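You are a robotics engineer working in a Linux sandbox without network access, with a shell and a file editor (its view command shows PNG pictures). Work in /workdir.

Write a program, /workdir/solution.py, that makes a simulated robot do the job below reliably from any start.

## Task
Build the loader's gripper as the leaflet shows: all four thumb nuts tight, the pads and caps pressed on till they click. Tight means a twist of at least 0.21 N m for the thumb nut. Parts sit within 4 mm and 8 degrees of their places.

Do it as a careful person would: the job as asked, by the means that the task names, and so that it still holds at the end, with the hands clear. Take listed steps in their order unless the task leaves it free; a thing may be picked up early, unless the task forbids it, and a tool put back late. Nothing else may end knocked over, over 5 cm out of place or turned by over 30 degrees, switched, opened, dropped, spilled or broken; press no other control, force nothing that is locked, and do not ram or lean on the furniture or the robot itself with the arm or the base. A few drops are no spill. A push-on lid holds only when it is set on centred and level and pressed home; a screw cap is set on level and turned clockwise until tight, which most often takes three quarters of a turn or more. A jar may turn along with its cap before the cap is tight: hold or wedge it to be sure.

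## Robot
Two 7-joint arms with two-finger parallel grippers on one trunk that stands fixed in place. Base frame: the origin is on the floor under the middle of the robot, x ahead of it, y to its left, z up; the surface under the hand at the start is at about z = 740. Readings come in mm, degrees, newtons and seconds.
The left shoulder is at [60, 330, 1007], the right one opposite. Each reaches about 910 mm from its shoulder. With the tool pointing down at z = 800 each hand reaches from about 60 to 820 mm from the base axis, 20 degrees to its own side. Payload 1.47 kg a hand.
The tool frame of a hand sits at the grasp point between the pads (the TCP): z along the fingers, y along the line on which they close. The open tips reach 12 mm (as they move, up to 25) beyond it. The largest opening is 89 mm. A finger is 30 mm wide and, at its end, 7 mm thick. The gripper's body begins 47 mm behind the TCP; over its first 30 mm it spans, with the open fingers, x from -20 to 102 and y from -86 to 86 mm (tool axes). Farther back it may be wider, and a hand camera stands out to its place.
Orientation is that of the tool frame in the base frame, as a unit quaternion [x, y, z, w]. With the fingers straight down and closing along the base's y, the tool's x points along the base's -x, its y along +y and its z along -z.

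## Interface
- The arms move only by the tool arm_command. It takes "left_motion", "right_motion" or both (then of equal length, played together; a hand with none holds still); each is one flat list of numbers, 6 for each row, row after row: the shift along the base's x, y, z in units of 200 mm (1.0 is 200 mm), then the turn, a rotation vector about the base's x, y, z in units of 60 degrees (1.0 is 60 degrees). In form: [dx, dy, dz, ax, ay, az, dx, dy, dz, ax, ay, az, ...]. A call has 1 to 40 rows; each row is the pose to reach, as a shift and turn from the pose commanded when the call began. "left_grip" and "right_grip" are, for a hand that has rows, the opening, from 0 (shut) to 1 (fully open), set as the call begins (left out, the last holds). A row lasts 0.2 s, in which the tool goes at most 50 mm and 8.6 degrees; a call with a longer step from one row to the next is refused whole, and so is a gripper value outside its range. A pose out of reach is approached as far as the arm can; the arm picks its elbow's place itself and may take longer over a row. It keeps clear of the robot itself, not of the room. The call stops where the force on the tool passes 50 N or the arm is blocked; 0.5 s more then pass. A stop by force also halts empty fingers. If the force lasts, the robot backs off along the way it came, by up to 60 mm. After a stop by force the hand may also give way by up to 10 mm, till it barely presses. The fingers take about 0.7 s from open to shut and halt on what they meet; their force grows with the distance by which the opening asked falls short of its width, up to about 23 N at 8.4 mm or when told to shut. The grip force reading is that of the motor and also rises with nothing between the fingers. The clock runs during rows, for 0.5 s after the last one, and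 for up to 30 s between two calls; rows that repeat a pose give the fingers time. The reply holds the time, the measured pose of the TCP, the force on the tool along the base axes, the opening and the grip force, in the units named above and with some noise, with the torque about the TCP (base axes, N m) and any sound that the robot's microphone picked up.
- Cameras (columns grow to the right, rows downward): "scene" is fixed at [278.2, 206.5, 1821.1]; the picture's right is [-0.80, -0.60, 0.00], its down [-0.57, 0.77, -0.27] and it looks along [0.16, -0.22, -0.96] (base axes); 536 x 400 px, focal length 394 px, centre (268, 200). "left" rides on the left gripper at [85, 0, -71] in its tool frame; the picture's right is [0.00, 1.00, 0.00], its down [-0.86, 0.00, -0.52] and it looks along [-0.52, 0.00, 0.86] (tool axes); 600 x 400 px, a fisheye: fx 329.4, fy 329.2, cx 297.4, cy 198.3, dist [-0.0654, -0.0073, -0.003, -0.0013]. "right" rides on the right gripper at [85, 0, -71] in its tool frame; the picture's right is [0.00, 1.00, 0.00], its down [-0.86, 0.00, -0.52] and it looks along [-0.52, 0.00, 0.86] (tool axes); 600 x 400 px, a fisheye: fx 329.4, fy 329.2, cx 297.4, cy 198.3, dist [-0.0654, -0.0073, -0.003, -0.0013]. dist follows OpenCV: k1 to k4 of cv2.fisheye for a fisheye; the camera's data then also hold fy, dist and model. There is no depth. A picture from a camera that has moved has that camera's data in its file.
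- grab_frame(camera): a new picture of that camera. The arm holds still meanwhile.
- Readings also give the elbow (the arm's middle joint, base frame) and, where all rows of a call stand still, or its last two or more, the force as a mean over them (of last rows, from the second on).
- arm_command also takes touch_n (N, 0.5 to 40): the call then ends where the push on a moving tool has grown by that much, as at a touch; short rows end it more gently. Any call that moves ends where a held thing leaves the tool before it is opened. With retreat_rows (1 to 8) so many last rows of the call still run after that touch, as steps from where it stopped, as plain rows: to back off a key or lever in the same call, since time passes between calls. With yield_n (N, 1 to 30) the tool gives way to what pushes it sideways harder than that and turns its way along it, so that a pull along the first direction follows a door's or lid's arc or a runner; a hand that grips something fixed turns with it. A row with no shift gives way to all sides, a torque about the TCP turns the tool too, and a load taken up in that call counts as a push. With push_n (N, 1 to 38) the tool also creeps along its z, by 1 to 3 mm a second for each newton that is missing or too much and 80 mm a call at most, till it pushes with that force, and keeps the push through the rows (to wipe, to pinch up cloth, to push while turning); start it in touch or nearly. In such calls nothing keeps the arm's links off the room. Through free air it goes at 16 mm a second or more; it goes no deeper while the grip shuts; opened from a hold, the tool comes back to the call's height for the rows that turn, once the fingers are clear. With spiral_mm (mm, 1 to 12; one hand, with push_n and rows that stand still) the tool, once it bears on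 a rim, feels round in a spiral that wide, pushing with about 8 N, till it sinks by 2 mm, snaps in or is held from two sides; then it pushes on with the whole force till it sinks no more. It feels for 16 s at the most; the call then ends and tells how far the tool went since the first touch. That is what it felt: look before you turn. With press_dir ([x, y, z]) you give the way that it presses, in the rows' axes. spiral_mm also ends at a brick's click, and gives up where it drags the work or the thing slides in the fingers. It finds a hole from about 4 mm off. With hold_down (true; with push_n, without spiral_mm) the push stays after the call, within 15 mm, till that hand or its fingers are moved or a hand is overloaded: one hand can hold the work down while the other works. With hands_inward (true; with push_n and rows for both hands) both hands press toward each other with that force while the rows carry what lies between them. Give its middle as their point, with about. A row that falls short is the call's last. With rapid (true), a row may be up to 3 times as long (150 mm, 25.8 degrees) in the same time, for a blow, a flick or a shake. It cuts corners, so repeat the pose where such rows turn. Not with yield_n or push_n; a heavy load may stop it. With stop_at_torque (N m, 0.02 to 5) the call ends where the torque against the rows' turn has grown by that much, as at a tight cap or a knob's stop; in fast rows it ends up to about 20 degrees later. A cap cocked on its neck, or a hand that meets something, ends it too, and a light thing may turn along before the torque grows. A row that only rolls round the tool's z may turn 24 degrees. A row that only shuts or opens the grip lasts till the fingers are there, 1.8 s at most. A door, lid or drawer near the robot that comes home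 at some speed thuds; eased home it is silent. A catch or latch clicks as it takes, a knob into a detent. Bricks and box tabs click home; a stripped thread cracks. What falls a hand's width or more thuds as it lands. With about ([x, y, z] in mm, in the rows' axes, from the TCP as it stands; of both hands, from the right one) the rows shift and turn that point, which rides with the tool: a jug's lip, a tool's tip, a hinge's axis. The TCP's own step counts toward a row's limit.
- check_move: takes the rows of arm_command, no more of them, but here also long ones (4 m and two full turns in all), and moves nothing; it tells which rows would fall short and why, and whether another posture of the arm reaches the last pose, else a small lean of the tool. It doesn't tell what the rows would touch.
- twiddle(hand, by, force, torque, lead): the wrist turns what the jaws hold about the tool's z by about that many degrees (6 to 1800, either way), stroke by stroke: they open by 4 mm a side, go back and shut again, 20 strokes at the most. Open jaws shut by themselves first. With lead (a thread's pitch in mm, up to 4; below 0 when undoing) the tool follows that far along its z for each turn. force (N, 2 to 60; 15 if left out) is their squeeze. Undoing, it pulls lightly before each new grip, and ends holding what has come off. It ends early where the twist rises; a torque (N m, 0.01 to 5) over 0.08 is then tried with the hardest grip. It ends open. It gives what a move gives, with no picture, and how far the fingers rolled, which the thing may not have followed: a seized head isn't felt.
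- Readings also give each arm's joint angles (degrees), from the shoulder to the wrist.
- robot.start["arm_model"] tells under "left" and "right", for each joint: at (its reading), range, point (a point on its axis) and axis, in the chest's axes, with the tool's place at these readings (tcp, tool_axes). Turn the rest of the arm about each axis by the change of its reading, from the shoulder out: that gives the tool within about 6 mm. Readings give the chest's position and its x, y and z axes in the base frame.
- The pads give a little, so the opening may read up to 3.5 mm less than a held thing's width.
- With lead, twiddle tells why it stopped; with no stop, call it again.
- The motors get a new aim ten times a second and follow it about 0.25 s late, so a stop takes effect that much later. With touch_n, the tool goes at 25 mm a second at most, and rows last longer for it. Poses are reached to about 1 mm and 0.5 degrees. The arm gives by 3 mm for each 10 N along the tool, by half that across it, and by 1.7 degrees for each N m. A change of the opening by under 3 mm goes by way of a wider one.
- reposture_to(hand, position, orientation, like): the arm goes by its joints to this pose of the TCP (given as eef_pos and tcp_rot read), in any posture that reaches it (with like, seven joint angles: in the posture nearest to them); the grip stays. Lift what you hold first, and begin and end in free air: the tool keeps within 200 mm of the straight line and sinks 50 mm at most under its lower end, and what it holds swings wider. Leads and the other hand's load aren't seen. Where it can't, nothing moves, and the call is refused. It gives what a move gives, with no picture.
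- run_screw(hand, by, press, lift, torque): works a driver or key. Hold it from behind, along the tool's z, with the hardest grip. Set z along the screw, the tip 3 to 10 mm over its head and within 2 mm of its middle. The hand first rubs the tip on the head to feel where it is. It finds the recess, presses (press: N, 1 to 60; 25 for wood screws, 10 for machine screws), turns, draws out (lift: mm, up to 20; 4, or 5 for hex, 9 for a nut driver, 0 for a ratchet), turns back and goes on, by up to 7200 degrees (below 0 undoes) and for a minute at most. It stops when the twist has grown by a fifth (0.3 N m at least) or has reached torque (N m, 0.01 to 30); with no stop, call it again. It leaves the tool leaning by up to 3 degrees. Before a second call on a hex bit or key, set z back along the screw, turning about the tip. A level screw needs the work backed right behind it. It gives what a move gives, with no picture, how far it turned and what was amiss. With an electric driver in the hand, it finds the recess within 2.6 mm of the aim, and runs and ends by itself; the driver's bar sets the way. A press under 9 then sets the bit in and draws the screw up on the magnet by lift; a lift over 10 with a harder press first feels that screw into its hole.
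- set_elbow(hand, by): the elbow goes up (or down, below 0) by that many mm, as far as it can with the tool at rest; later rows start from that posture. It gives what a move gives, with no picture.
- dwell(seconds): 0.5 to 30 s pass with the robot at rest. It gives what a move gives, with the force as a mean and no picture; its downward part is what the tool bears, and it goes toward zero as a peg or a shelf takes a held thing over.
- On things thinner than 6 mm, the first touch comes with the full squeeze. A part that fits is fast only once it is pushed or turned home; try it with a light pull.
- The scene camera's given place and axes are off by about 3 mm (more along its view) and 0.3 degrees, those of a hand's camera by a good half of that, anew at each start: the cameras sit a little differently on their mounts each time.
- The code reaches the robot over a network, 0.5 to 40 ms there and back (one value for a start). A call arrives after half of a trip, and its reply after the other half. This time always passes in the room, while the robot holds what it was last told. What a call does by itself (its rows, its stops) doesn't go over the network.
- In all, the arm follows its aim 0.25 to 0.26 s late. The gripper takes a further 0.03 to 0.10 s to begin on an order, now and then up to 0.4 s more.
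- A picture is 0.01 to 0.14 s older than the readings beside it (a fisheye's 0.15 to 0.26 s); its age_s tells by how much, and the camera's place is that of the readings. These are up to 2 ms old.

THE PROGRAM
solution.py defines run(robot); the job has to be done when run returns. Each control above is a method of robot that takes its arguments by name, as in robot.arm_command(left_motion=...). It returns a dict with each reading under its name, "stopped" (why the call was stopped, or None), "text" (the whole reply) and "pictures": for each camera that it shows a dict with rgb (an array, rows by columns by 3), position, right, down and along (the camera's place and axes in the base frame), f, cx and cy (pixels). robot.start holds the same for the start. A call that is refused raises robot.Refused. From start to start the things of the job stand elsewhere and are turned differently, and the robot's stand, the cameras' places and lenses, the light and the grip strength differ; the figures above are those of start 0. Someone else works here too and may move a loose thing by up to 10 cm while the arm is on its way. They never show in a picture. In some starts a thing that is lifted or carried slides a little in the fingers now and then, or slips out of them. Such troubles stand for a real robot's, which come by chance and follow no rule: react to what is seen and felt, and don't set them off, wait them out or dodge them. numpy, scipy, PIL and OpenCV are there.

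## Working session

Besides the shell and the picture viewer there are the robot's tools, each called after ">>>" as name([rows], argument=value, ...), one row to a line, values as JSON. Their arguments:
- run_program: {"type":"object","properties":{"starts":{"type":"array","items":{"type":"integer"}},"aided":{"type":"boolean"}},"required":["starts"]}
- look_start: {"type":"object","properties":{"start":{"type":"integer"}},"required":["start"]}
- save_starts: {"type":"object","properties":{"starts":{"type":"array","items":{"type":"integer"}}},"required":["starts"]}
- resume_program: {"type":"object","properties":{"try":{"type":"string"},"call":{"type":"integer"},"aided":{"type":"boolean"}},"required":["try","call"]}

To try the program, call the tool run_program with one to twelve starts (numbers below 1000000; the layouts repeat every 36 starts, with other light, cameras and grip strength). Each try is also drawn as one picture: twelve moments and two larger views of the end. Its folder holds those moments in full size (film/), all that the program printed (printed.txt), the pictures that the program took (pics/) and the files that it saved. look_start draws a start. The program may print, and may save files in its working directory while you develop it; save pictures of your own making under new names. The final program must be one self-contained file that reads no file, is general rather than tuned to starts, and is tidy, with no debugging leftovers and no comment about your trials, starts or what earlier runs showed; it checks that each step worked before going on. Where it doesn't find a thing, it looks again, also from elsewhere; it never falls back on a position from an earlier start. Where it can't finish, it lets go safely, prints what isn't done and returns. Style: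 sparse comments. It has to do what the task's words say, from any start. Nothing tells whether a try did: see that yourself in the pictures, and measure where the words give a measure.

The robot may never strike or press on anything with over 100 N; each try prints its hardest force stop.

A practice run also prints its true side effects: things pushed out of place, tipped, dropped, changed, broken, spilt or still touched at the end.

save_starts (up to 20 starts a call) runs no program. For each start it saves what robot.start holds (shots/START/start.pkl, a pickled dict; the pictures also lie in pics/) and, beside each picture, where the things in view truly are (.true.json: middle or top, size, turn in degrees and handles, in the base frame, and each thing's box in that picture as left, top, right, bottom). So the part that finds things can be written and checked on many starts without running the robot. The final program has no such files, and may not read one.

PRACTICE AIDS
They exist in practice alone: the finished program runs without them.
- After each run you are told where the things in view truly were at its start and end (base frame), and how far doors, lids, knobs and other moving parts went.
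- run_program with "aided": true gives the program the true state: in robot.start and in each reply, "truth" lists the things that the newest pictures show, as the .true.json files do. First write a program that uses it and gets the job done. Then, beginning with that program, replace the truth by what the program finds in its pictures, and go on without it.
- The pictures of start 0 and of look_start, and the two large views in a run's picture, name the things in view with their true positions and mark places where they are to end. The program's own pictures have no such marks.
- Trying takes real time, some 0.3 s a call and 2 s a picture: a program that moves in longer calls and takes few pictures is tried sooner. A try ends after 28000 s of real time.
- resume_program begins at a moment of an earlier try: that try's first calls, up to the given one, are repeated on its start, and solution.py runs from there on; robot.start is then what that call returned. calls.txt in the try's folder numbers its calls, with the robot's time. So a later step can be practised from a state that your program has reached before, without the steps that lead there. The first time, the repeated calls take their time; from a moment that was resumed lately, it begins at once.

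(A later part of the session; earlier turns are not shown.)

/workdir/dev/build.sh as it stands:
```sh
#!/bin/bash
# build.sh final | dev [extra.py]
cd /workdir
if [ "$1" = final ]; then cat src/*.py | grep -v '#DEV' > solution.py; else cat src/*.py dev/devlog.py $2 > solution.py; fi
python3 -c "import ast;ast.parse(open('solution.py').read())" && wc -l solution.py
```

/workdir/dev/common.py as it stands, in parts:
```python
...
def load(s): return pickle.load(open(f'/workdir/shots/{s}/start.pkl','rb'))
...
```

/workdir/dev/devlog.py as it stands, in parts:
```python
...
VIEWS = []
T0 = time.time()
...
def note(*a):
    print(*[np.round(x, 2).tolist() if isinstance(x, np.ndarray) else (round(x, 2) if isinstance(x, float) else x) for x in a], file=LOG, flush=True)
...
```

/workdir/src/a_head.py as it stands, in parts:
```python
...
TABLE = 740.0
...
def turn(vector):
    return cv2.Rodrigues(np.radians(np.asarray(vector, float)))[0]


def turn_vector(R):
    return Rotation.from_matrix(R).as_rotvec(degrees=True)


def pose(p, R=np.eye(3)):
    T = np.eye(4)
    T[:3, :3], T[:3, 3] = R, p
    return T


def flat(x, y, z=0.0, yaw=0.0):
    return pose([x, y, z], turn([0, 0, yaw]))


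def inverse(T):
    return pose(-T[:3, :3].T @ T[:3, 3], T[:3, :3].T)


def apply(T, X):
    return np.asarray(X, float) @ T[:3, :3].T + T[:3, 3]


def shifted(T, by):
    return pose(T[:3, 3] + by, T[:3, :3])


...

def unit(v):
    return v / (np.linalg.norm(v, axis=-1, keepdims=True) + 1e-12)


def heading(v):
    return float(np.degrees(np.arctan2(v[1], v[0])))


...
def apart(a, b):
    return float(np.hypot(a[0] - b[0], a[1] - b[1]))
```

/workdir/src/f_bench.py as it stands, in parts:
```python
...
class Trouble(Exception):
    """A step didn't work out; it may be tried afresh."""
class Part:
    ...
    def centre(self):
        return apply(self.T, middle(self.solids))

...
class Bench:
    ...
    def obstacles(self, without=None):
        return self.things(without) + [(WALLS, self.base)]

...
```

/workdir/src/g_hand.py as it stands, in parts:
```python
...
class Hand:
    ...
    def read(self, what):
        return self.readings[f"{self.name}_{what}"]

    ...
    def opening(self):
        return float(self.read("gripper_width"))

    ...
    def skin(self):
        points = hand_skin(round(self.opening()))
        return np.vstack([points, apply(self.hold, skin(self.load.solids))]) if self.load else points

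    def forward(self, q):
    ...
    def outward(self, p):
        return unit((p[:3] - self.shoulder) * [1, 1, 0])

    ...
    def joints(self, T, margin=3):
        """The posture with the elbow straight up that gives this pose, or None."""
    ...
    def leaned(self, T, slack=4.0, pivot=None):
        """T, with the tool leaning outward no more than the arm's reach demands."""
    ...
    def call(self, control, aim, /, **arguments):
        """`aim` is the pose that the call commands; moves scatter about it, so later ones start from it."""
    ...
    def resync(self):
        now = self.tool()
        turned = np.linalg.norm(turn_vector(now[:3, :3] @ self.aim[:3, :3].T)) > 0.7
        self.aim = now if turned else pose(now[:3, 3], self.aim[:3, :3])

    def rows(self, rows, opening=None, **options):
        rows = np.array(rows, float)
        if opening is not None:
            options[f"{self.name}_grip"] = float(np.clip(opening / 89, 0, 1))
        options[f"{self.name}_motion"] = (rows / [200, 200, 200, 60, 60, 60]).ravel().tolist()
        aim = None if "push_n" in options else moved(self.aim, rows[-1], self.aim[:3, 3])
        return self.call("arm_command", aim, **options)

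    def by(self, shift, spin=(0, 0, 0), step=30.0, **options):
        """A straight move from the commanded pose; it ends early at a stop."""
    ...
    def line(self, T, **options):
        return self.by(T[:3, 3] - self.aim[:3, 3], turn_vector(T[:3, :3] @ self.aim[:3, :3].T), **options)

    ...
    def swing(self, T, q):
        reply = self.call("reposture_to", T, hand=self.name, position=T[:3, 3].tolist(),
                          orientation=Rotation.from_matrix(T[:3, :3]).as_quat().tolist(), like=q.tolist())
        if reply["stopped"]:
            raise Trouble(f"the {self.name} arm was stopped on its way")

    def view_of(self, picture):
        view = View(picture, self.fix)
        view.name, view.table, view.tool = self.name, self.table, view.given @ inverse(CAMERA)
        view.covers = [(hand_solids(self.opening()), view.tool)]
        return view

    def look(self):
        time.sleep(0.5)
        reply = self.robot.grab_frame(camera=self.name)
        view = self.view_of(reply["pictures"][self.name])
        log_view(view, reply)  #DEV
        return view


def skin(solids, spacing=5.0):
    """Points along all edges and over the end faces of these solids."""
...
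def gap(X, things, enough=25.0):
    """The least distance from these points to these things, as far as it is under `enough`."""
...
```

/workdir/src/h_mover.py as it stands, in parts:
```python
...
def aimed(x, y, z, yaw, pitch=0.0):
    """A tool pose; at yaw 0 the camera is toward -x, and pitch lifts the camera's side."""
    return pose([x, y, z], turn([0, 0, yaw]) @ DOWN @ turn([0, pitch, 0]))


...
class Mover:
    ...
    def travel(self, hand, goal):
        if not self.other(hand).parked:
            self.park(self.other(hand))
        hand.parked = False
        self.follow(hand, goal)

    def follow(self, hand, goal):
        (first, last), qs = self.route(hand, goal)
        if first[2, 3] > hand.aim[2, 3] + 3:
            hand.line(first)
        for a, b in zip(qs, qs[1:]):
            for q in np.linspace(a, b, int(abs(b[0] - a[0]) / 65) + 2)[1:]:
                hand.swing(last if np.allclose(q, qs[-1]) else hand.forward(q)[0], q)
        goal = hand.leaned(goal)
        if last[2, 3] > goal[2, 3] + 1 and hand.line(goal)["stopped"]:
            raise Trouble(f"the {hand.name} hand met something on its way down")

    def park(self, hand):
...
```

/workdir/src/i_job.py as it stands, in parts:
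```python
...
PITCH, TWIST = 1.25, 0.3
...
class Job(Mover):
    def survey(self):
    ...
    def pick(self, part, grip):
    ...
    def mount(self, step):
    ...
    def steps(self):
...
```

View /workdir/v/a.png

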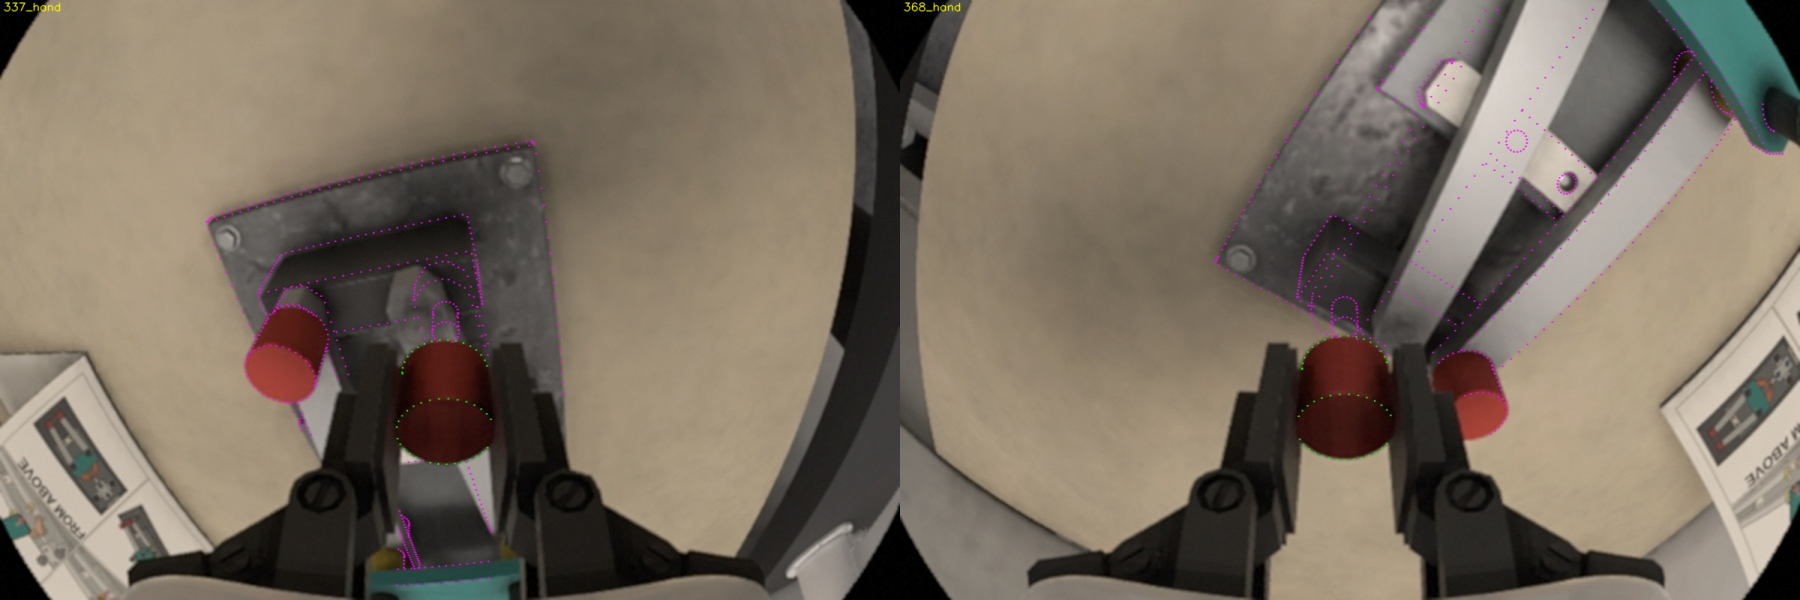

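```bash
cd /workdir && python3 - <<'E'
s=open('src/h_mover.py').read()
s=s.replace('''        for a, b in zip(qs, qs[1:]):
            for q in np.linspace(a, b, int(abs(b[0] - a[0]) / 65) + 2)[1:]:
                hand.swing(last if np.allclose(q, qs[-1]) else hand.forward(q)[0], q)
''','''        for a, b in zip(qs, qs[1:]):
            if hand.load:
                hand.glide(a, b)
            else:
                for q in np.linspace(a, b, int(abs(b[0] - a[0]) / 65) + 2)[1:]:
                    hand.swing(hand.forward(q)[0], q)
''')
open('src/h_mover.py','w').write(s)
s=open('src/g_hand.py').read()
s=s.replace('''    def view_of(self, picture):''','''    def glide(self, a, b):
        """Go gently along the way between two postures."""
        fine = [self.forward(q)[0] for q in np.linspace(a, b, 25)]
        rate = max(max(np.linalg.norm(B[:3, 3] - A[:3, 3]) / 28, angle_between(A, B) / 7.5) for A, B in zip(fine, fine[1:]))
        way = [self.forward(q)[0] for q in np.linspace(a, b, int(24 * rate) + 2)[1:]]
        for done in range(0, len(way), 20):
            if self.rows([offset(self.aim, T) for T in way[done:done + 20]])["stopped"]:
                raise Trouble(f"the {self.name} arm was stopped on its way")

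    def view_of(self, picture):''')
s=s.replace('''        return self.by(T[:3, 3] - self.aim[:3, 3], turn_vector(T[:3, :3] @ self.aim[:3, :3].T), **options)''','''        return self.by(*np.split(offset(self.aim, T), 2), **options)''')
s=s.replace('''        turned = np.linalg.norm(turn_vector(now[:3, :3] @ self.aim[:3, :3].T)) > 0.7
        self.aim = now if turned else pose(now[:3, 3], self.aim[:3, :3])''','''        self.aim = now if angle_between(self.aim, now) > 0.7 else pose(now[:3, 3], self.aim[:3, :3])''')
open('src/g_hand.py','w').write(s)
s=open('src/a_head.py').read()
s=s.replace('''def unit(v):''','''def offset(A, B):
    """The shift and turn, in the base's axes, that take pose A to pose B."""
    return np.r_[B[:3, 3] - A[:3, 3], turn_vector(B[:3, :3] @ A[:3, :3].T)]


def angle_between(A, B):
    return float(np.degrees(np.arccos(np.clip((np.sum(A[:3, :3] * B[:3, :3]) - 1) / 2, -1, 1))))


def unit(v):''')
open('src/a_head.py','w').write(s)
E
cat > dev/x4.py <<'E'


def tour(job, hand):
    if hand.opening() < 85: hand.grip(89)
    views = []
    for yaw in (45, 135, 225, 315):
        c = apply(job.bench.base, [-5, 0, 0])
        T = aimed(c[0], c[1], TABLE + 165, yaw, 10)
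        T = shifted(T, unit(T[:3, 0] * [1, 1, 0]) * 55)
        job.travel(hand, T)
        views.append(hand.look())
    return views

def run(robot):
    job = Job(robot)
    job.survey()
    rng = np.random.default_rng(int(job.bench.base[0, 3] * 1000 + job.bench.base[1, 3] * 77) % 100000)
    k = [0, 2, 6, 10, 13, 4, 8, 1][rng.integers(8)]
    note('stage', k)
    def tighten(hand):
        part, hand.load = hand.load, None
        hand.call("twiddle", None, hand=hand.name, by=200, lead=PITCH, torque=TWIST)
        hand.load = part
    job.tighten = tighten
    try:
        for step in job.steps()[:k]:
            job.mount(step)
    except Trouble as t:
        note('TROUBLE', t)
    bench = job.bench
    DATA = []
    order = list(bench.loose); rng.shuffle(order)
    for part in order[:12]:
        try:
            grips = [g for h in job.hands for g in job.grips(h, part)]
            if not grips or part not in bench.loose: continue
            grip = min(grips, key=lambda g: g.cost); hand = grip.hand
            ref = tour(job, hand)
            job.pick(part, grip)
            over = rng.random() < 0.65
            p = apply(bench.base, [rng.uniform(-150, 150), rng.uniform(-50, 50), 0]) if over else part.T[:3, 3] + (bench.base[:3, 3] - part.T[:3, 3]) * rng.uniform(0.1, 0.5)
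            S = flat(p[0], p[1], TABLE + (rng.uniform(105, 135) if over else rng.uniform(60, 100)), heading(part.T[:, 0]) + rng.uniform(-60, 60)) @ pose([0, 0, 0], turn([rng.normal() * 3, rng.normal() * 3, 0]))
            try:
                job.travel(hand, S @ inverse(hand.hold))
            except Dropped:
                note('NATURAL DROP'); p = hand.aim[:3, 3]
            hand.load = None
            hand.grip(89)
            time.sleep(1.5)
            now = tour(job, hand)
            cands = {tuple(t['centre']): t for v in VIEWS[-4:] for t in v['truth'] if t['name'] == part.kind}
            known = [q.centre() for q in bench.loose + bench.fitted if q.kind == part.kind] + [np.array(d['truth']['centre']) for d in DATA if d['kind'] == part.kind and d['truth']]
            cands = [t for t in cands.values() if all(np.linalg.norm(np.array(t['centre']) - q) > 14 for q in known)]
            truth = min(cands, key=lambda t: apart(t['centre'], p), default=None)
            close = []
            c = np.array(truth['centre']) if truth else p
            note('DROP', part.kind, over, p[:2], truth, apart(c, p))
            for yaw in (60, 180, 300):
                T = aimed(c[0], c[1], max(c[2] + 85, 850), yaw + heading(hand.outward(c)))
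                if hand.joints(hand.leaned(T)) is not None and gap(apply(hand.leaned(T), hand.skin()), bench.obstacles(), 12) >= 12:
                    job.travel(hand, T); close.append(hand.look())
            DATA.append(dict(kind=part.kind, p=p, over=over, truth=truth, ref=[v.n for v in ref], now=[v.n for v in now], close=[v.n for v in close],
                             loose=[(q.kind, q.T) for q in bench.loose], fitted=[(q.kind, q.T) for q in bench.fitted], base=bench.base, leaflet=bench.leaflet))
            pickle.dump(DATA, open('drops.pkl', 'wb'))
        except Trouble as t:
            note('TROUBLE', t)
            for h in job.hands:
                if h.load: h.load = None; h.grip(89)
    note('real', time.time() - T0, time.process_time())
E
dev/build.sh dev dev/x4.py
```

```text
1403 solution.py
```

>>> run_program(starts=[0,1,2,3,5,7,8,9,10,11,12,13], aided=true)

```text
start 0: the program ran to its end; ended at 938 s after 471 calls; force stops 0; side effects: none; picture: runs/014_start0/film.png
truly, at the start (base frame, mm): air cylinder middle [676.0, 316.0, 761.0], turned 20.0 degrees; slide rail middle [727.0, 183.0, 745.0], turned -86.0 degrees; flanged bush middle [355.0, 386.0, 751.0], turned -68.0 degrees; finger lever middle [388.0, 117.0, 755.0], turned -109.0 degrees; toggle link middle [466.0, -237.0, 746.0], turned -158.0 degrees; spacer sleeve middle [689.0, -217.0, 749.0], turned -100.0 degrees; flanged bush middle [457.0, 325.0, 751.0], turned -179.0 degrees; finger lever middle [379.0, -149.0, 755.0], turned -79.0 degrees; toggle link middle [445.0, -378.0, 746.0], turned 162.0 degrees; spacer sleeve middle [479.0, -305.0, 749.0], turned 91.0 degrees; cover plate middle [586.0, -367.0, 745.0], turned 11.0 degrees; jaw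 pad middle [716.0, -72.0, 751.0], turned -23.0 degrees; port cap middle [461.0, -23.0, 753.0], turned 164.0 degrees; jaw pad middle [690.0, -134.0, 751.0], turned -22.0 degrees; port cap middle [516.0, 241.0, 753.0], turned -154.0 degrees; thumb nut middle [708.0, -350.0, 758.0], turned -156.0 degrees
truly, at the end (base frame, mm): air cylinder middle [576.0, 89.0, 793.0], turned -89.0 degrees; slide rail middle [576.0, -99.0, 777.0], turned 90.0 degrees; flanged bush middle [612.0, -25.0, 783.0], turned -112.0 degrees; finger lever middle [607.0, -85.0, 797.0], turned -95.0 degrees; toggle link middle [431.0, 44.0, 749.0], turned 110.0 degrees; spacer sleeve middle [697.0, -211.0, 749.0], turned -105.0 degrees; flanged bush middle [539.0, -26.0, 783.0], turned 146.0 degrees; finger lever middle [551.0, -85.0, 797.0], turned -78.0 degrees; toggle link middle [689.0, -165.0, 746.0], turned -19.0 degrees; spacer sleeve middle [760.0, -59.0, 750.0], turned 101.0 degrees; cover plate middle [482.0, 69.0, 764.0], turned 69.0 degrees; jaw pad middle [582.0, -11.0, 783.0], turned 162.0 degrees; port cap middle [573.0, -59.0, 780.0], turned 130.0 degrees; jaw pad middle [691.0, -134.0, 751.0], turned -21.0 degrees; port cap middle [615.0, -7.0, 807.0], turned 143.0 degrees; thumb nut middle [535.0, 110.0, 809.0], turned -86.0 degrees

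start 1: the program ran to its end; ended at 792 s after 396 calls; force stops 0; side effects: none; picture: runs/014_start1/film.png
truly, at the start (base frame, mm): air cylinder middle [612.0, 331.0, 761.0], turned 86.0 degrees; slide rail middle [522.0, 286.0, 745.0], turned -171.0 degrees; flanged bush middle [420.0, 371.0, 751.0], turned -43.0 degrees; finger lever middle [418.0, 125.0, 755.0], turned -90.0 degrees; toggle link middle [706.0, -178.0, 746.0], turned -14.0 degrees; spacer sleeve middle [441.0, -280.0, 749.0], turned 143.0 degrees; flanged bush middle [496.0, 179.0, 751.0], turned 88.0 degrees; finger lever middle [370.0, -172.0, 755.0], turned 95.0 degrees; toggle link middle [449.0, -75.0, 746.0], turned 121.0 degrees; spacer sleeve middle [449.0, -226.0, 749.0], turned 81.0 degrees; cover plate middle [644.0, -384.0, 745.0], turned 114.0 degrees; jaw pad middle [733.0, -106.0, 751.0], turned -24.0 degrees; port cap middle [459.0, 9.0, 753.0], turned -37.0 degrees; jaw pad middle [484.0, -172.0, 751.0], turned 138.0 degrees; port cap middle [374.0, 104.0, 753.0], turned 11.0 degrees; thumb nut middle [748.0, -485.0, 758.0], turned 160.0 degrees
truly, at the end (base frame, mm): air cylinder middle [612.0, 331.0, 761.0], turned 86.0 degrees; slide rail middle [600.0, -7.0, 781.0], turned 88.0 degrees; flanged bush middle [464.0, 247.0, 751.0], turned -7.0 degrees; finger lever middle [553.0, -2.0, 804.0], turned -65.0 degrees; toggle link middle [706.0, -178.0, 746.0], turned -14.0 degrees; spacer sleeve middle [465.0, -206.0, 750.0], turned -101.0 degrees; flanged bush middle [496.0, 179.0, 751.0], turned 88.0 degrees; finger lever middle [585.0, -87.0, 788.0], turned 94.0 degrees; toggle link middle [449.0, -75.0, 746.0], turned 121.0 degrees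; spacer sleeve middle [442.0, -122.0, 749.0], turned 84.0 degrees; cover plate middle [644.0, -384.0, 745.0], turned 114.0 degrees; jaw pad middle [731.0, -107.0, 751.0], turned -23.0 degrees; port cap middle [174.0, -63.0, 54.0], turned -34.0 degrees; jaw pad middle [466.0, -51.0, 752.0], turned 121.0 degrees; port cap middle [374.0, 104.0, 753.0], turned 11.0 degrees; thumb nut middle [748.0, -485.0, 758.0], turned 160.0 degrees

start 2: the program ran to its end; ended at 907 s after 424 calls; force stops 0; side effects: none; picture: runs/014_start2/film.png
truly, at the start (base frame, mm): air cylinder middle [529.0, 396.0, 761.0], turned 100.0 degrees; slide rail middle [530.0, -177.0, 745.0], turned 5.0 degrees; flanged bush middle [728.0, 176.0, 751.0], turned 162.0 degrees; finger lever middle [404.0, 124.0, 755.0], turned -88.0 degrees; toggle link middle [760.0, -70.0, 746.0], turned -177.0 degrees; spacer sleeve middle [618.0, -467.0, 749.0], turned -159.0 degrees; flanged bush middle [676.0, 342.0, 751.0], turned 124.0 degrees; finger lever middle [468.0, -191.0, 755.0], turned -102.0 degrees; toggle link middle [550.0, -306.0, 746.0], turned -103.0 degrees; spacer sleeve middle [438.0, -354.0, 749.0], turned -85.0 degrees; cover plate middle [715.0, -395.0, 745.0], turned 59.0 degrees; jaw pad middle [519.0, 21.0, 751.0], turned 57.0 degrees; port cap middle [494.0, 250.0, 753.0], turned -142.0 degrees; jaw pad middle [449.0, -437.0, 751.0], turned 51.0 degrees; port cap middle [773.0, 51.0, 753.0], turned 164.0 degrees; thumb nut middle [395.0, -146.0, 758.0], turned 167.0 degrees
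truly, at the end (base frame, mm): air cylinder middle [625.0, 89.0, 793.0], turned -91.0 degrees; slide rail middle [626.0, -99.0, 777.0], turned 90.0 degrees; flanged bush middle [589.0, -25.0, 783.0], turned 72.0 degrees; finger lever middle [595.0, -85.0, 797.0], turned -85.0 degrees; toggle link middle [760.0, -70.0, 746.0], turned -177.0 degrees; spacer sleeve middle [610.0, -15.0, 782.0], turned 180.0 degrees; flanged bush middle [661.0, -25.0, 783.0], turned -57.0 degrees; finger lever middle [657.0, -84.0, 797.0], turned -95.0 degrees; toggle link middle [626.0, -43.0, 778.0], turned -98.0 degrees; spacer sleeve middle [626.0, 8.0, 782.0], turned -2.0 degrees; cover plate middle [513.0, 205.0, 745.0], turned 169.0 degrees; jaw pad middle [499.0, 5.0, 752.0], turned 89.0 degrees; port cap middle [433.0, 434.0, 748.0], turned -65.0 degrees; jaw pad middle [830.0, 95.0, 751.0], turned -18.0 degrees; port cap middle [773.0, 51.0, 753.0], turned 164.0 degrees; thumb nut middle [665.0, 110.0, 809.0], turned -3.0 degrees

start 3: the program ran to its end; ended at 937 s after 472 calls; force stops 0; side effects: none; picture: runs/014_start3/film.png
truly, at the start (base frame, mm): air cylinder middle [664.0, 443.0, 761.0], turned 19.0 degrees; slide rail middle [395.0, -49.0, 745.0], turned 142.0 degrees; flanged bush middle [493.0, 412.0, 751.0], turned -99.0 degrees; finger lever middle [388.0, 200.0, 755.0], turned 65.0 degrees; toggle link middle [362.0, -173.0, 746.0], turned 65.0 degrees; spacer sleeve middle [345.0, -284.0, 749.0], turned -153.0 degrees; flanged bush middle [380.0, 364.0, 751.0], turned 11.0 degrees; finger lever middle [297.0, -101.0, 755.0], turned -92.0 degrees; toggle link middle [616.0, -353.0, 746.0], turned -141.0 degrees;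 spacer sleeve middle [397.0, -320.0, 749.0], turned -92.0 degrees; cover plate middle [633.0, -242.0, 745.0], turned -72.0 degrees; jaw pad middle [422.0, -407.0, 751.0], turned 128.0 degrees; port cap middle [704.0, 241.0, 753.0], turned 85.0 degrees; jaw pad middle [529.0, -391.0, 751.0], turned -118.0 degrees; port cap middle [634.0, 168.0, 753.0], turned -45.0 degrees; thumb nut middle [298.0, -294.0, 758.0], turned 172.0 degrees
truly, at the end (base frame, mm): air cylinder middle [525.0, 139.0, 793.0], turned -91.0 degrees; slide rail middle [525.0, -49.0, 777.0], turned 90.0 degrees; flanged bush middle [561.0, 24.0, 783.0], turned -144.0 degrees; finger lever middle [406.0, 180.0, 755.0], turned 69.0 degrees; toggle link middle [656.0, 111.0, 746.0], turned 144.0 degrees; spacer sleeve middle [366.0, -125.0, 749.0], turned 173.0 degrees; flanged bush middle [489.0, 25.0, 783.0], turned -35.0 degrees; finger lever middle [532.0, 1.0, 809.0], turned -86.0 degrees; toggle link middle [616.0, -353.0, 746.0], turned -141.0 degrees; spacer sleeve middle [403.0, -156.0, 749.0], turned 124.0 degrees; cover plate middle [694.0, -61.0, 745.0], turned 13.0 degrees; jaw pad middle [462.0, -233.0, 751.0], turned 168.0 degrees; port cap middle [704.0, 241.0, 753.0], turned 85.0 degrees; jaw pad middle [587.0, -339.0, 752.0], turned -141.0 degrees; port cap middle [705.0, 187.0, 748.0], turned -67.0 degrees; thumb nut middle [298.0, -294.0, 758.0], turned 172.0 degrees

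start 5: the program ran to its end; ended at 667 s after 341 calls; force stops 0; side effects: none; picture: runs/014_start5/film.png
truly, at the start (base frame, mm): air cylinder middle [676.0, 327.0, 761.0], turned 103.0 degrees; slide rail middle [508.0, -17.0, 745.0], turned 45.0 degrees; flanged bush middle [615.0, 174.0, 751.0], turned 7.0 degrees; finger lever middle [436.0, 62.0, 755.0], turned -90.0 degrees; toggle link middle [542.0, 224.0, 746.0], turned 148.0 degrees; spacer sleeve middle [719.0, -260.0, 749.0], turned -33.0 degrees; flanged bush middle [435.0, 211.0, 751.0], turned -118.0 degrees; finger lever middle [471.0, -262.0, 755.0], turned -110.0 degrees; toggle link middle [463.0, -110.0, 746.0], turned -84.0 degrees; spacer sleeve middle [855.0, -422.0, 749.0], turned -117.0 degrees; cover plate middle [801.0, -265.0, 745.0], turned -1.0 degrees; jaw pad middle [404.0, -115.0, 751.0], turned 14.0 degrees; port cap middle [505.0, 67.0, 753.0], turned -168.0 degrees; jaw pad middle [438.0, -472.0, 751.0], turned 124.0 degrees; port cap middle [468.0, 285.0, 753.0], turned -84.0 degrees; thumb nut middle [623.0, -415.0, 758.0], turned -56.0 degrees
truly, at the end (base frame, mm): air cylinder middle [668.0, 285.0, 761.0], turned 81.0 degrees; slide rail middle [626.0, -149.0, 777.0], turned -90.0 degrees; flanged bush middle [708.0, -212.0, 751.0], turned 16.0 degrees; finger lever middle [455.0, 44.0, 755.0], turned -92.0 degrees; toggle link middle [644.0, -8.0, 781.0], turned -79.0 degrees; spacer sleeve middle [707.0, -50.0, 750.0], turned -14.0 degrees; flanged bush middle [435.0, 211.0, 751.0], turned -118.0 degrees; finger lever middle [471.0, -262.0, 755.0], turned -110.0 degrees; toggle link middle [463.0, -110.0, 746.0], turned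 -84.0 degrees; spacer sleeve middle [855.0, -422.0, 749.0], turned -117.0 degrees; cover plate middle [801.0, -265.0, 745.0], turned -1.0 degrees; jaw pad middle [425.0, -168.0, 751.0], turned 13.0 degrees; port cap middle [537.0, 24.0, 753.0], turned 159.0 degrees; jaw pad middle [438.0, -472.0, 751.0], turned 124.0 degrees; port cap middle [488.0, 243.0, 753.0], turned -85.0 degrees; thumb nut middle [645.0, -403.0, 758.0], turned 44.0 degrees

start 7: the program ran to its end; ended at 1027 s after 518 calls; force stops 0; side effects: none; picture: runs/014_start7/film.png
truly, at the start (base frame, mm): air cylinder middle [686.0, 385.0, 761.0], turned 21.0 degrees; slide rail middle [431.0, 366.0, 745.0], turned 26.0 degrees; flanged bush middle [579.0, 243.0, 751.0], turned -68.0 degrees; finger lever middle [390.0, 153.0, 755.0], turned -114.0 degrees; toggle link middle [681.0, 17.0, 746.0], turned 39.0 degrees; spacer sleeve middle [676.0, -212.0, 749.0], turned -7.0 degrees; flanged bush middle [686.0, 74.0, 751.0], turned 61.0 degrees; finger lever middle [387.0, -231.0, 755.0], turned -93.0 degrees; toggle link middle [456.0, -107.0, 746.0], turned -108.0 degrees; spacer sleeve middle [396.0, -97.0, 749.0], turned 176.0 degrees; cover plate middle [466.0, -278.0, 745.0], turned -179.0 degrees; jaw pad middle [683.0, -438.0, 751.0], turned 12.0 degrees; port cap middle [643.0, 199.0, 753.0], turned 140.0 degrees; jaw pad middle [591.0, -266.0, 751.0], turned -3.0 degrees; port cap middle [499.0, 186.0, 753.0], turned 92.0 degrees; thumb nut middle [474.0, -441.0, 758.0], turned -100.0 degrees
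truly, at the end (base frame, mm): air cylinder middle [575.0, 89.0, 793.0], turned -90.0 degrees; slide rail middle [575.0, -99.0, 777.0], turned 90.0 degrees; flanged bush middle [611.0, -25.0, 783.0], turned -162.0 degrees; finger lever middle [606.0, -85.0, 797.0], turned -95.0 degrees; toggle link middle [760.0, 6.0, 749.0], turned -96.0 degrees; spacer sleeve middle [690.0, -180.0, 750.0], turned -139.0 degrees; flanged bush middle [539.0, -25.0, 783.0], turned -15.0 degrees; finger lever middle [544.0, -84.0, 797.0], turned -85.0 degrees; toggle link middle [491.0, -82.0, 746.0], turned -78.0 degrees; spacer sleeve middle [575.0, -25.0, 781.0], turned 148.0 degrees; cover plate middle [439.0, -108.0, 745.0], turned -5.0 degrees; jaw pad middle [586.0, -6.0, 784.0], turned -108.0 degrees; port cap middle [536.0, 41.0, 785.0], turned -76.0 degrees; jaw pad middle [538.0, -236.0, 751.0], turned 55.0 degrees; port cap middle [534.0, -91.0, 807.0], turned 123.0 degrees; thumb nut middle [595.0, -272.0, 758.0], turned 18.0 degrees

start 8: the program crashed; ended at 5 s after 1 calls; force stops 0; side effects: none; picture: runs/014_start8/film.png
truly, at the start (base frame, mm): air cylinder middle [456.0, 390.0, 761.0], turned -68.0 degrees; slide rail middle [278.0, 81.0, 745.0], turned -98.0 degrees; flanged bush middle [358.0, 12.0, 751.0], turned -70.0 degrees; finger lever middle [258.0, 226.0, 755.0], turned -82.0 degrees; toggle link middle [604.0, 254.0, 746.0], turned -63.0 degrees; spacer sleeve middle [598.0, 27.0, 749.0], turned 173.0 degrees; flanged bush middle [359.0, 85.0, 751.0], turned 106.0 degrees; finger lever middle [280.0, -63.0, 755.0], turned -96.0 degrees; toggle link middle [355.0, -145.0, 746.0], turned 55.0 degrees; spacer sleeve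 middle [228.0, -93.0, 749.0], turned -168.0 degrees; cover plate middle [427.0, -254.0, 745.0], turned 90.0 degrees; jaw pad middle [591.0, -335.0, 751.0], turned -98.0 degrees; port cap middle [374.0, 157.0, 753.0], turned 19.0 degrees; jaw pad middle [475.0, -323.0, 751.0], turned 153.0 degrees; port cap middle [333.0, 148.0, 753.0], turned 171.0 degrees; thumb nut middle [274.0, -228.0, 758.0], turned 85.0 degrees
truly, at the end (base frame, mm): air cylinder middle [456.0, 390.0, 761.0], turned -68.0 degrees; slide rail middle [278.0, 81.0, 745.0], turned -98.0 degrees; flanged bush middle [358.0, 12.0, 751.0], turned -70.0 degrees; finger lever middle [258.0, 226.0, 755.0], turned -82.0 degrees; toggle link middle [604.0, 254.0, 746.0], turned -63.0 degrees; spacer sleeve middle [598.0, 27.0, 749.0], turned 173.0 degrees; flanged bush middle [359.0, 85.0, 751.0], turned 106.0 degrees; finger lever middle [280.0, -63.0, 755.0], turned -96.0 degrees; toggle link middle [355.0, -145.0, 746.0], turned 55.0 degrees; spacer sleeve middle [228.0, -93.0, 749.0], turned -168.0 degrees; cover plate middle [427.0, -254.0, 745.0], turned 90.0 degrees; jaw pad middle [591.0, -335.0, 751.0], turned -98.0 degrees; port cap middle [374.0, 157.0, 753.0], turned 19.0 degrees; jaw pad middle [475.0, -323.0, 751.0], turned 153.0 degrees; port cap middle [333.0, 148.0, 753.0], turned 171.0 degrees; thumb nut middle [274.0, -228.0, 758.0], turned 85.0 degrees
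Traceback (most recent call last):
  File "solution.py", line 1350, in run
    job.survey()
    ~~~~~~~~~~^^
  File "solution.py", line 1040, in survey
    self.travel(hand, aimed(x, y, TABLE + 150, yaw + heading(hand.outward(np.r_[x, y, 0]))))
    ~~~~~~~~~~~^^^^^^^^^^^^^^^^^^^^^^^^^^^^^^^^^^^^^^^^^^^^^^^^^^^^^^^^^^^^^^^^^^^^^^^^^^^^^
  File "solution.py", line 927, in travel
    self.park(self.other(hand))
    ~~~~~~~~~^^^^^^^^^^^^^^^^^^
  File "solution.py", line 946, in park
    self.follow(hand, aimed(290, 360 * hand.side, 1060, 180))
    ~~~~~~~~~~~^^^^^^^^^^^^^^^^^^^^^^^^^^^^^^^^^^^^^^^^^^^^^^
  File "solution.py", line 940, in follow
    hand.swing(hand.forward(q)[0], q)
    ~~~~~~~~~~^^^^^^^^^^^^^^^^^^^^^^^
  File "solution.py", line 810, in swing
    raise Trouble(f"the {self.name} arm was stopped on its way")
<run_path>.Trouble: the right arm was stopped on its way

start 9: the program ran to its end; ended at 530 s after 259 calls; force stops 0; side effects: none; picture: runs/014_start9/film.png
truly, at the start (base frame, mm): air cylinder middle [805.0, 194.0, 761.0], turned 8.0 degrees; slide rail middle [519.0, 162.0, 745.0], turned -169.0 degrees; flanged bush middle [508.0, 421.0, 751.0], turned 180.0 degrees; finger lever middle [431.0, 176.0, 755.0], turned 70.0 degrees; toggle link middle [748.0, 52.0, 746.0], turned 26.0 degrees; spacer sleeve middle [674.0, -358.0, 749.0], turned 110.0 degrees; flanged bush middle [641.0, 376.0, 751.0], turned -150.0 degrees; finger lever middle [421.0, -90.0, 755.0], turned -96.0 degrees; toggle link middle [514.0, -135.0, 746.0], turned -102.0 degrees; spacer sleeve middle [535.0, -486.0, 749.0], turned 175.0 degrees; cover plate middle [661.0, -245.0, 745.0], turned 105.0 degrees; jaw pad middle [547.0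, -215.0, 751.0], turned 45.0 degrees; port cap middle [760.0, 320.0, 753.0], turned 57.0 degrees; jaw pad middle [487.0, -207.0, 751.0], turned 64.0 degrees; port cap middle [710.0, 150.0, 753.0], turned -173.0 degrees; thumb nut middle [642.0, -413.0, 758.0], turned -138.0 degrees
truly, at the end (base frame, mm): air cylinder middle [805.0, 194.0, 761.0], turned 8.0 degrees; slide rail middle [625.0, -49.0, 777.0], turned -89.0 degrees; flanged bush middle [508.0, 421.0, 751.0], turned 180.0 degrees; finger lever middle [431.0, 176.0, 755.0], turned 70.0 degrees; toggle link middle [748.0, 52.0, 746.0], turned 26.0 degrees; spacer sleeve middle [589.0, 55.0, 781.0], turned 118.0 degrees; flanged bush middle [641.0, 376.0, 751.0], turned -150.0 degrees; finger lever middle [609.0, 7.0, 783.0], turned -128.0 degrees; toggle link middle [503.0, 42.0, 746.0], turned 93.0 degrees; spacer sleeve middle [535.0, -486.0, 749.0], turned 175.0 degrees; cover plate middle [661.0, -245.0, 745.0], turned 105.0 degrees; jaw pad middle [547.0, -215.0, 751.0], turned 45.0 degrees; port cap middle [760.0, 320.0, 753.0], turned 57.0 degrees; jaw pad middle [652.0, -94.0, 759.0], turned -10.0 degrees; port cap middle [710.0, 150.0, 753.0], turned -173.0 degrees; thumb nut middle [524.0, 101.0, 758.0], turned -113.0 degrees

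start 10: the program ran to its end; ended at 865 s after 443 calls; force stops 0; side effects: none; picture: runs/014_start10/film.png
truly, at the start (base frame, mm): air cylinder middle [711.0, 266.0, 761.0], turned -48.0 degrees; slide rail middle [571.0, 359.0, 745.0], turned -30.0 degrees; flanged bush middle [513.0, 262.0, 751.0], turned -87.0 degrees; finger lever middle [375.0, 123.0, 755.0], turned -87.0 degrees; toggle link middle [442.0, 101.0, 746.0], turned 112.0 degrees; spacer sleeve middle [489.0, -423.0, 749.0], turned -66.0 degrees; flanged bush middle [664.0, 372.0, 751.0], turned -143.0 degrees; finger lever middle [385.0, -150.0, 755.0], turned -90.0 degrees; toggle link middle [391.0, -320.0, 746.0], turned -92.0 degrees; spacer sleeve middle [427.0, -523.0, 749.0], turned 139.0 degrees; cover plate middle [710.0, -104.0, 745.0], turned -14.0 degrees; jaw pad middle [435.0, 10.0, 751.0], turned -73.0 degrees; port cap middle [345.0, 360.0, 753.0], turned 88.0 degrees; jaw pad middle [595.0, -271.0, 751.0], turned -41.0 degrees; port cap middle [446.0, 303.0, 753.0], turned -113.0 degrees; thumb nut middle [547.0, -453.0, 758.0], turned 36.0 degrees
truly, at the end (base frame, mm): air cylinder middle [575.0, 88.0, 793.0], turned -90.0 degrees; slide rail middle [574.0, -99.0, 777.0], turned -90.0 degrees; flanged bush middle [572.0, 228.0, 751.0], turned -138.0 degrees; finger lever middle [375.0, 123.0, 755.0], turned -87.0 degrees; toggle link middle [711.0, -226.0, 746.0], turned -42.0 degrees; spacer sleeve middle [541.0, 55.0, 782.0], turned 153.0 degrees; flanged bush middle [529.0, -70.0, 783.0], turned -122.0 degrees; finger lever middle [427.0, -92.0, 759.0], turned -141.0 degrees; toggle link middle [722.0, 85.0, 749.0], turned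 -11.0 degrees; cover plate middle [710.0, -104.0, 745.0], turned -14.0 degrees; jaw pad middle [435.0, 10.0, 751.0], turned -73.0 degrees; port cap middle [428.0, 236.0, 748.0], turned 108.0 degrees; jaw pad middle [622.0, -125.0, 759.0], turned -104.0 degrees; port cap middle [446.0, 303.0, 753.0], turned -113.0 degrees; thumb nut middle [547.0, -453.0, 758.0], turned 36.0 degrees; thumb nut middle [549.0, -148.0, 766.0], turned 95.0 degrees

start 11: the program ran to its end; ended at 685 s after 346 calls; force stops 0; side effects: none; picture: runs/014_start11/film.png
truly, at the start (base frame, mm): air cylinder middle [435.0, 404.0, 761.0], turned 77.0 degrees; slide rail middle [671.0, 292.0, 745.0], turned -96.0 degrees; flanged bush middle [547.0, 252.0, 751.0], turned 61.0 degrees; finger lever middle [391.0, 169.0, 755.0], turned -87.0 degrees; toggle link middle [497.0, -219.0, 746.0], turned -47.0 degrees; spacer sleeve middle [447.0, -45.0, 749.0], turned -28.0 degrees; flanged bush middle [703.0, 226.0, 751.0], turned -154.0 degrees; finger lever middle [399.0, -189.0, 755.0], turned 112.0 degrees; toggle link middle [384.0, -358.0, 746.0], turned -127.0 degrees; spacer sleeve middle [807.0, -333.0, 749.0], turned 143.0 degrees; cover plate middle [552.0, -308.0, 745.0], turned 100.0 degrees; jaw pad middle [707.0, 4.0, 751.0], turned -118.0 degrees; port cap middle [687.0, 155.0, 753.0], turned -173.0 degrees; jaw pad middle [397.0, -528.0, 751.0], turned -157.0 degrees; port cap middle [474.0, 205.0, 753.0], turned -16.0 degrees; thumb nut middle [605.0, -420.0, 758.0], turned -88.0 degrees
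truly, at the end (base frame, mm): air cylinder middle [518.0, 221.0, 765.0], turned 88.0 degrees; slide rail middle [659.0, 203.0, 745.0], turned 75.0 degrees; flanged bush middle [557.0, 287.0, 751.0], turned 37.0 degrees; finger lever middle [391.0, 169.0, 755.0], turned -87.0 degrees; toggle link middle [497.0, -219.0, 746.0], turned -47.0 degrees; spacer sleeve middle [447.0, -45.0, 749.0], turned -28.0 degrees; flanged bush middle [669.0, 153.0, 751.0], turned -95.0 degrees; finger lever middle [503.0, -95.0, 783.0], turned 165.0 degrees; toggle link middle [724.0, -113.0, 749.0], turned -54.0 degrees; spacer sleeve middle [807.0, -333.0, 749.0], turned 143.0 degrees; cover plate middle [712.0, -62.0, 754.0], turned -112.0 degrees; jaw pad middle [707.0, 4.0, 751.0], turned -118.0 degrees; port cap middle [696.0, 159.0, 753.0], turned -172.0 degrees; jaw pad middle [397.0, -528.0, 751.0], turned -157.0 degrees; port cap middle [381.0, -52.0, 748.0], turned -68.0 degrees; thumb nut middle [605.0, -420.0, 758.0], turned -88.0 degrees

start 12: the program ran to its end; ended at 960 s after 479 calls; force stops 0; side effects: none; picture: runs/014_start12/film.png
truly, at the start (base frame, mm): air cylinder middle [353.0, 324.0, 761.0], turned -138.0 degrees; slide rail middle [410.0, 10.0, 745.0], turned -23.0 degrees; flanged bush middle [400.0, 116.0, 751.0], turned 180.0 degrees; finger lever middle [353.0, 70.0, 755.0], turned -90.0 degrees; toggle link middle [314.0, 45.0, 746.0], turned 92.0 degrees; spacer sleeve middle [324.0, -170.0, 749.0], turned -11.0 degrees; flanged bush middle [631.0, 137.0, 751.0], turned -36.0 degrees; finger lever middle [396.0, -200.0, 755.0], turned -90.0 degrees; toggle link middle [440.0, -225.0, 746.0], turned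 102.0 degrees; spacer sleeve middle [708.0, -366.0, 749.0], turned 153.0 degrees; cover plate middle [550.0, -421.0, 745.0], turned -74.0 degrees; jaw pad middle [329.0, -463.0, 751.0], turned 47.0 degrees; port cap middle [636.0, 234.0, 753.0], turned 124.0 degrees; jaw pad middle [450.0, -376.0, 751.0], turned 49.0 degrees; port cap middle [507.0, 308.0, 753.0], turned 1.0 degrees; thumb nut middle [518.0, -518.0, 758.0], turned -157.0 degrees
truly, at the end (base frame, mm): air cylinder middle [525.0, 39.0, 793.0], turned -90.0 degrees; slide rail middle [524.0, -149.0, 777.0], turned -87.0 degrees; flanged bush middle [489.0, -75.0, 783.0], turned 179.0 degrees; finger lever middle [435.0, -4.0, 785.0], turned -151.0 degrees; toggle link middle [526.0, -63.0, 778.0], turned 106.0 degrees; spacer sleeve middle [324.0, -170.0, 749.0], turned -11.0 degrees; flanged bush middle [561.0, -76.0, 783.0], turned -96.0 degrees; finger lever middle [347.0, -167.0, 755.0], turned -98.0 degrees; toggle link middle [439.0, -222.0, 746.0], turned 78.0 degrees; spacer sleeve middle [503.0, -96.0, 782.0], turned -6.0 degrees; cover plate middle [632.0, -201.0, 750.0], turned -125.0 degrees; jaw pad middle [508.0, -196.0, 759.0], turned 33.0 degrees; port cap middle [692.0, 216.0, 748.0], turned 125.0 degrees; jaw pad middle [338.0, -328.0, 752.0], turned 124.0 degrees; port cap middle [511.0, 273.0, 748.0], turned 0.0 degrees; thumb nut middle [565.0, 60.0, 809.0], turned -87.0 degrees

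start 13: the program ran to its end; ended at 1025 s after 492 calls; force stops 0; side effects: none; picture: runs/014_start13/film.png
truly, at the start (base frame, mm): air cylinder middle [345.0, 252.0, 761.0], turned -12.0 degrees; slide rail middle [648.0, 181.0, 745.0], turned -84.0 degrees; flanged bush middle [656.0, -51.0, 751.0], turned 164.0 degrees; finger lever middle [382.0, 146.0, 755.0], turned 7.0 degrees; toggle link middle [388.0, -27.0, 746.0], turned 68.0 degrees; spacer sleeve middle [642.0, -412.0, 749.0], turned -165.0 degrees; flanged bush middle [350.0, 373.0, 751.0], turned -168.0 degrees; finger lever middle [399.0, -188.0, 755.0], turned 60.0 degrees; toggle link middle [723.0, -412.0, 746.0], turned -9.0 degrees; spacer sleeve middle [327.0, -537.0, 749.0], turned -29.0 degrees; cover plate middle [480.0, -390.0, 745.0], turned 165.0 degrees; jaw pad middle [325.0, -352.0, 751.0], turned 11.0 degrees; port cap middle [298.0, -123.0, 753.0], turned 111.0 degrees; jaw pad middle [291.0, -300.0, 751.0], turned 4.0 degrees; port cap middle [447.0, 314.0, 753.0], turned 54.0 degrees; thumb nut middle [636.0, -331.0, 758.0], turned 9.0 degrees
truly, at the end (base frame, mm): air cylinder middle [525.0, 38.0, 793.0], turned -90.0 degrees; slide rail middle [526.0, -149.0, 777.0], turned -90.0 degrees; finger lever middle [495.0, -135.0, 797.0], turned -85.0 degrees; toggle link middle [483.0, 16.0, 778.0], turned -6.0 degrees; spacer sleeve middle [556.0, -139.0, 803.0], turned -162.0 degrees; finger lever middle [556.0, -135.0, 797.0], turned -95.0 degrees; toggle link middle [674.0, -330.0, 746.0], turned 33.0 degrees; spacer sleeve middle [490.0, -355.0, 760.0], turned -35.0 degrees; cover plate middle [484.0, -355.0, 745.0], turned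 -149.0 degrees; jaw pad middle [519.0, 11.0, 807.0], turned -32.0 degrees; port cap middle [277.0, -107.0, 748.0], turned -78.0 degrees; jaw pad middle [291.0, -300.0, 751.0], turned 4.0 degrees; port cap middle [420.0, 204.0, 748.0], turned 61.0 degrees; thumb nut middle [636.0, -239.0, 758.0], turned 74.0 degrees; thumb nut middle [565.0, 60.0, 809.0], turned -106.0 degrees; thumb nut middle [532.0, 51.0, 822.0], turned 166.0 degrees
```

```bash
cd /workdir; head -3 runs/014_start8/log.txt | cut -c1-400; python3 - <<'E'
import pickle,glob,numpy as np,re
for d in sorted(glob.glob('runs/014*')):
    try: D=pickle.load(open(d+'/drops.pkl','rb'))
    except: continue
    o=[]
    for x in D:
        t=x['truth']
        if t is None: o.append(x['kind'].split()[1]+':??'); continue
        c=np.array(t['centre']); l=np.linalg.inv(x['base'])@np.r_[c,1]
        o.append(f"{x['kind'].split()[1]}:{'F' if x['over'] else 'T'}{np.hypot(*(c-x['p'])[:2]):.0f}/{t['tilt']}/{t['foot_top_z'][0]-740:.0f}")
    L=open(d+'/log.txt').read()
    j3=[abs(float(m)) for m in re.findall(r'j3/7 \[(-?[\d.]+)',L)]
    print(d[-7:],' '.join(o),'| nat',L.count('NATURAL'),L.count('DROPPED'),'j3max',max(j3),L.split('real')[-1].strip())
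E
grep -h TROUBLE runs/014*/log.txt | sort | uniq -c
```

```text
base [472.43, 73.25, 740.0] -90.01
  #1 t=5.5 r repo {} -> [373.3, -172.5, 1109.3] F [-0.1, 0.3, -0.5] M [-0.02, 0.02, -0.01] w 88.8 j3/7 [-13.6, -117.3] stopped (right hand): the arm was blocked; the commanded pose is now the measured one {'the right forearm leant on something, up to 33 N': '', 'stops so far': 1}
_start0 pad:F4/180/32 nut:T3/0/0 cap:F21/91/29 cap:F1/0/54 sleeve:F166/90/-3 link:F85/180/0 link:F94/90/0 nut:?? plate:F86/20/-1 | nat 0 0 j3max 51.3 1303.09 110.8
_start1 sleeve:T62/180/0 pad:F135/90/-5 lever:F61/75/29 nut:?? rail:F21/43/31 nut:?? lever:F50/15/29 bush:T3/0/0 nut:?? sleeve:F129/90/-3 cap:F378/90/-698 | nat 0 0 j3max 57.5 1057.24 77.74
start10 cap:T54/90/-1 nut:F2/0/8 link:F133/0/0 sleeve:F48/90/28 bush:F1/0/32 nut:?? pad:T55/180/8 lever:T54/3/0 bush:F95/180/0 nut:?? sleeve:F160/180/0 link:F119/90/0 | nat 1 0 j3max 22.9 1145.36 84.16
start11 bush:T34/180/0 bush:T95/0/0 link:F115/90/0 lever:F83/17/-1 nut:T64/180/0 rail:T24/180/0 cap:F180/90/-3 nut:F30/180/32 cylinder:T29/8/-4 plate:F134/20/0 | nat 0 0 j3max 12.2 927.09 72.35
start12 plate:F82/5/0 lever:T101/0/0 sleeve:F56/90/29 nut:?? cap:T107/90/0 link:F16/0/32 lever:F103/81/-5 nut:T109/90/-3 pad:T167/90/0 pad:F2/0/8 cap:T22/90/-3 | nat 0 0 j3max 50.9 1331.59 112.36
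start13 link:F29/180/32 sleeve:F0/0/54 nut:F44/0/0 cap:T91/90/-1 cap:T106/90/-3 pad:F6/35/48 nut:?? link:T2/0/0 plate:T2/0/0 sleeve:F24/90/6 | nat 2 0 j3max 52.2 1408.68 124.09
_start2 pad:F162/0/0 nut:?? sleeve:F42/90/31 link:F6/0/32 cap:T271/90/-3 sleeve:F15/90/30 pad:T61/90/-2 plate:F119/0/0 | nat 0 0 j3max 35.5 1212.75 107.49
_start3 pad:T1/0/0 cap:T92/90/-2 plate:F134/180/0 lever:F79/11/36 sleeve:T57/180/0 pad:T67/90/-2 nut:?? sleeve:F129/180/0 link:F110/180/0 lever:T55/0/0 | nat 0 0 j3max 25.2 1290.78 113.25
_start5 lever:T56/0/0 sleeve:F45/90/-3 nut:T63/180/0 cylinder:T19/0/0 nut:?? link:F43/90/32 bush:F131/90/-2 cap:T3/0/0 cap:T3/0/0 | nat 0 0 j3max 22.3 916.31 75.53
_start7 link:F3/0/54 sleeve:F43/180/32 cap:F15/0/32 sleeve:T33/90/-4 pad:T70/180/0 nut:?? link:F213/90/0 plate:F97/180/0 cap:F1/0/54 pad:F20/90/27 nut:F37/0/0 | nat 1 0 j3max 49.1 1380.23 118.31
_start9 link:T123/0/0 pad:F38/180/8 nut:?? nut:F44/180/32 sleeve:F5/0/32 lever:F69/90/29 | nat 0 0 j3max 52.1 750.16 72.09
      1 TROUBLE the fingers met something beside the spacer sleeve
      2 TROUBLE the fingers met something beside the toggle link
      1 TROUBLE the fingers missed the jaw pad
      1 TROUBLE the fingers missed the slide rail
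      1 TROUBLE the jaw pad needs another grip
      1 TROUBLE the port cap isn't where it was
      1 TROUBLE the slide rail isn't where it was
      1 TROUBLE the spacer sleeve isn't where it was
      1 TROUBLE the thumb nut needs another grip
```

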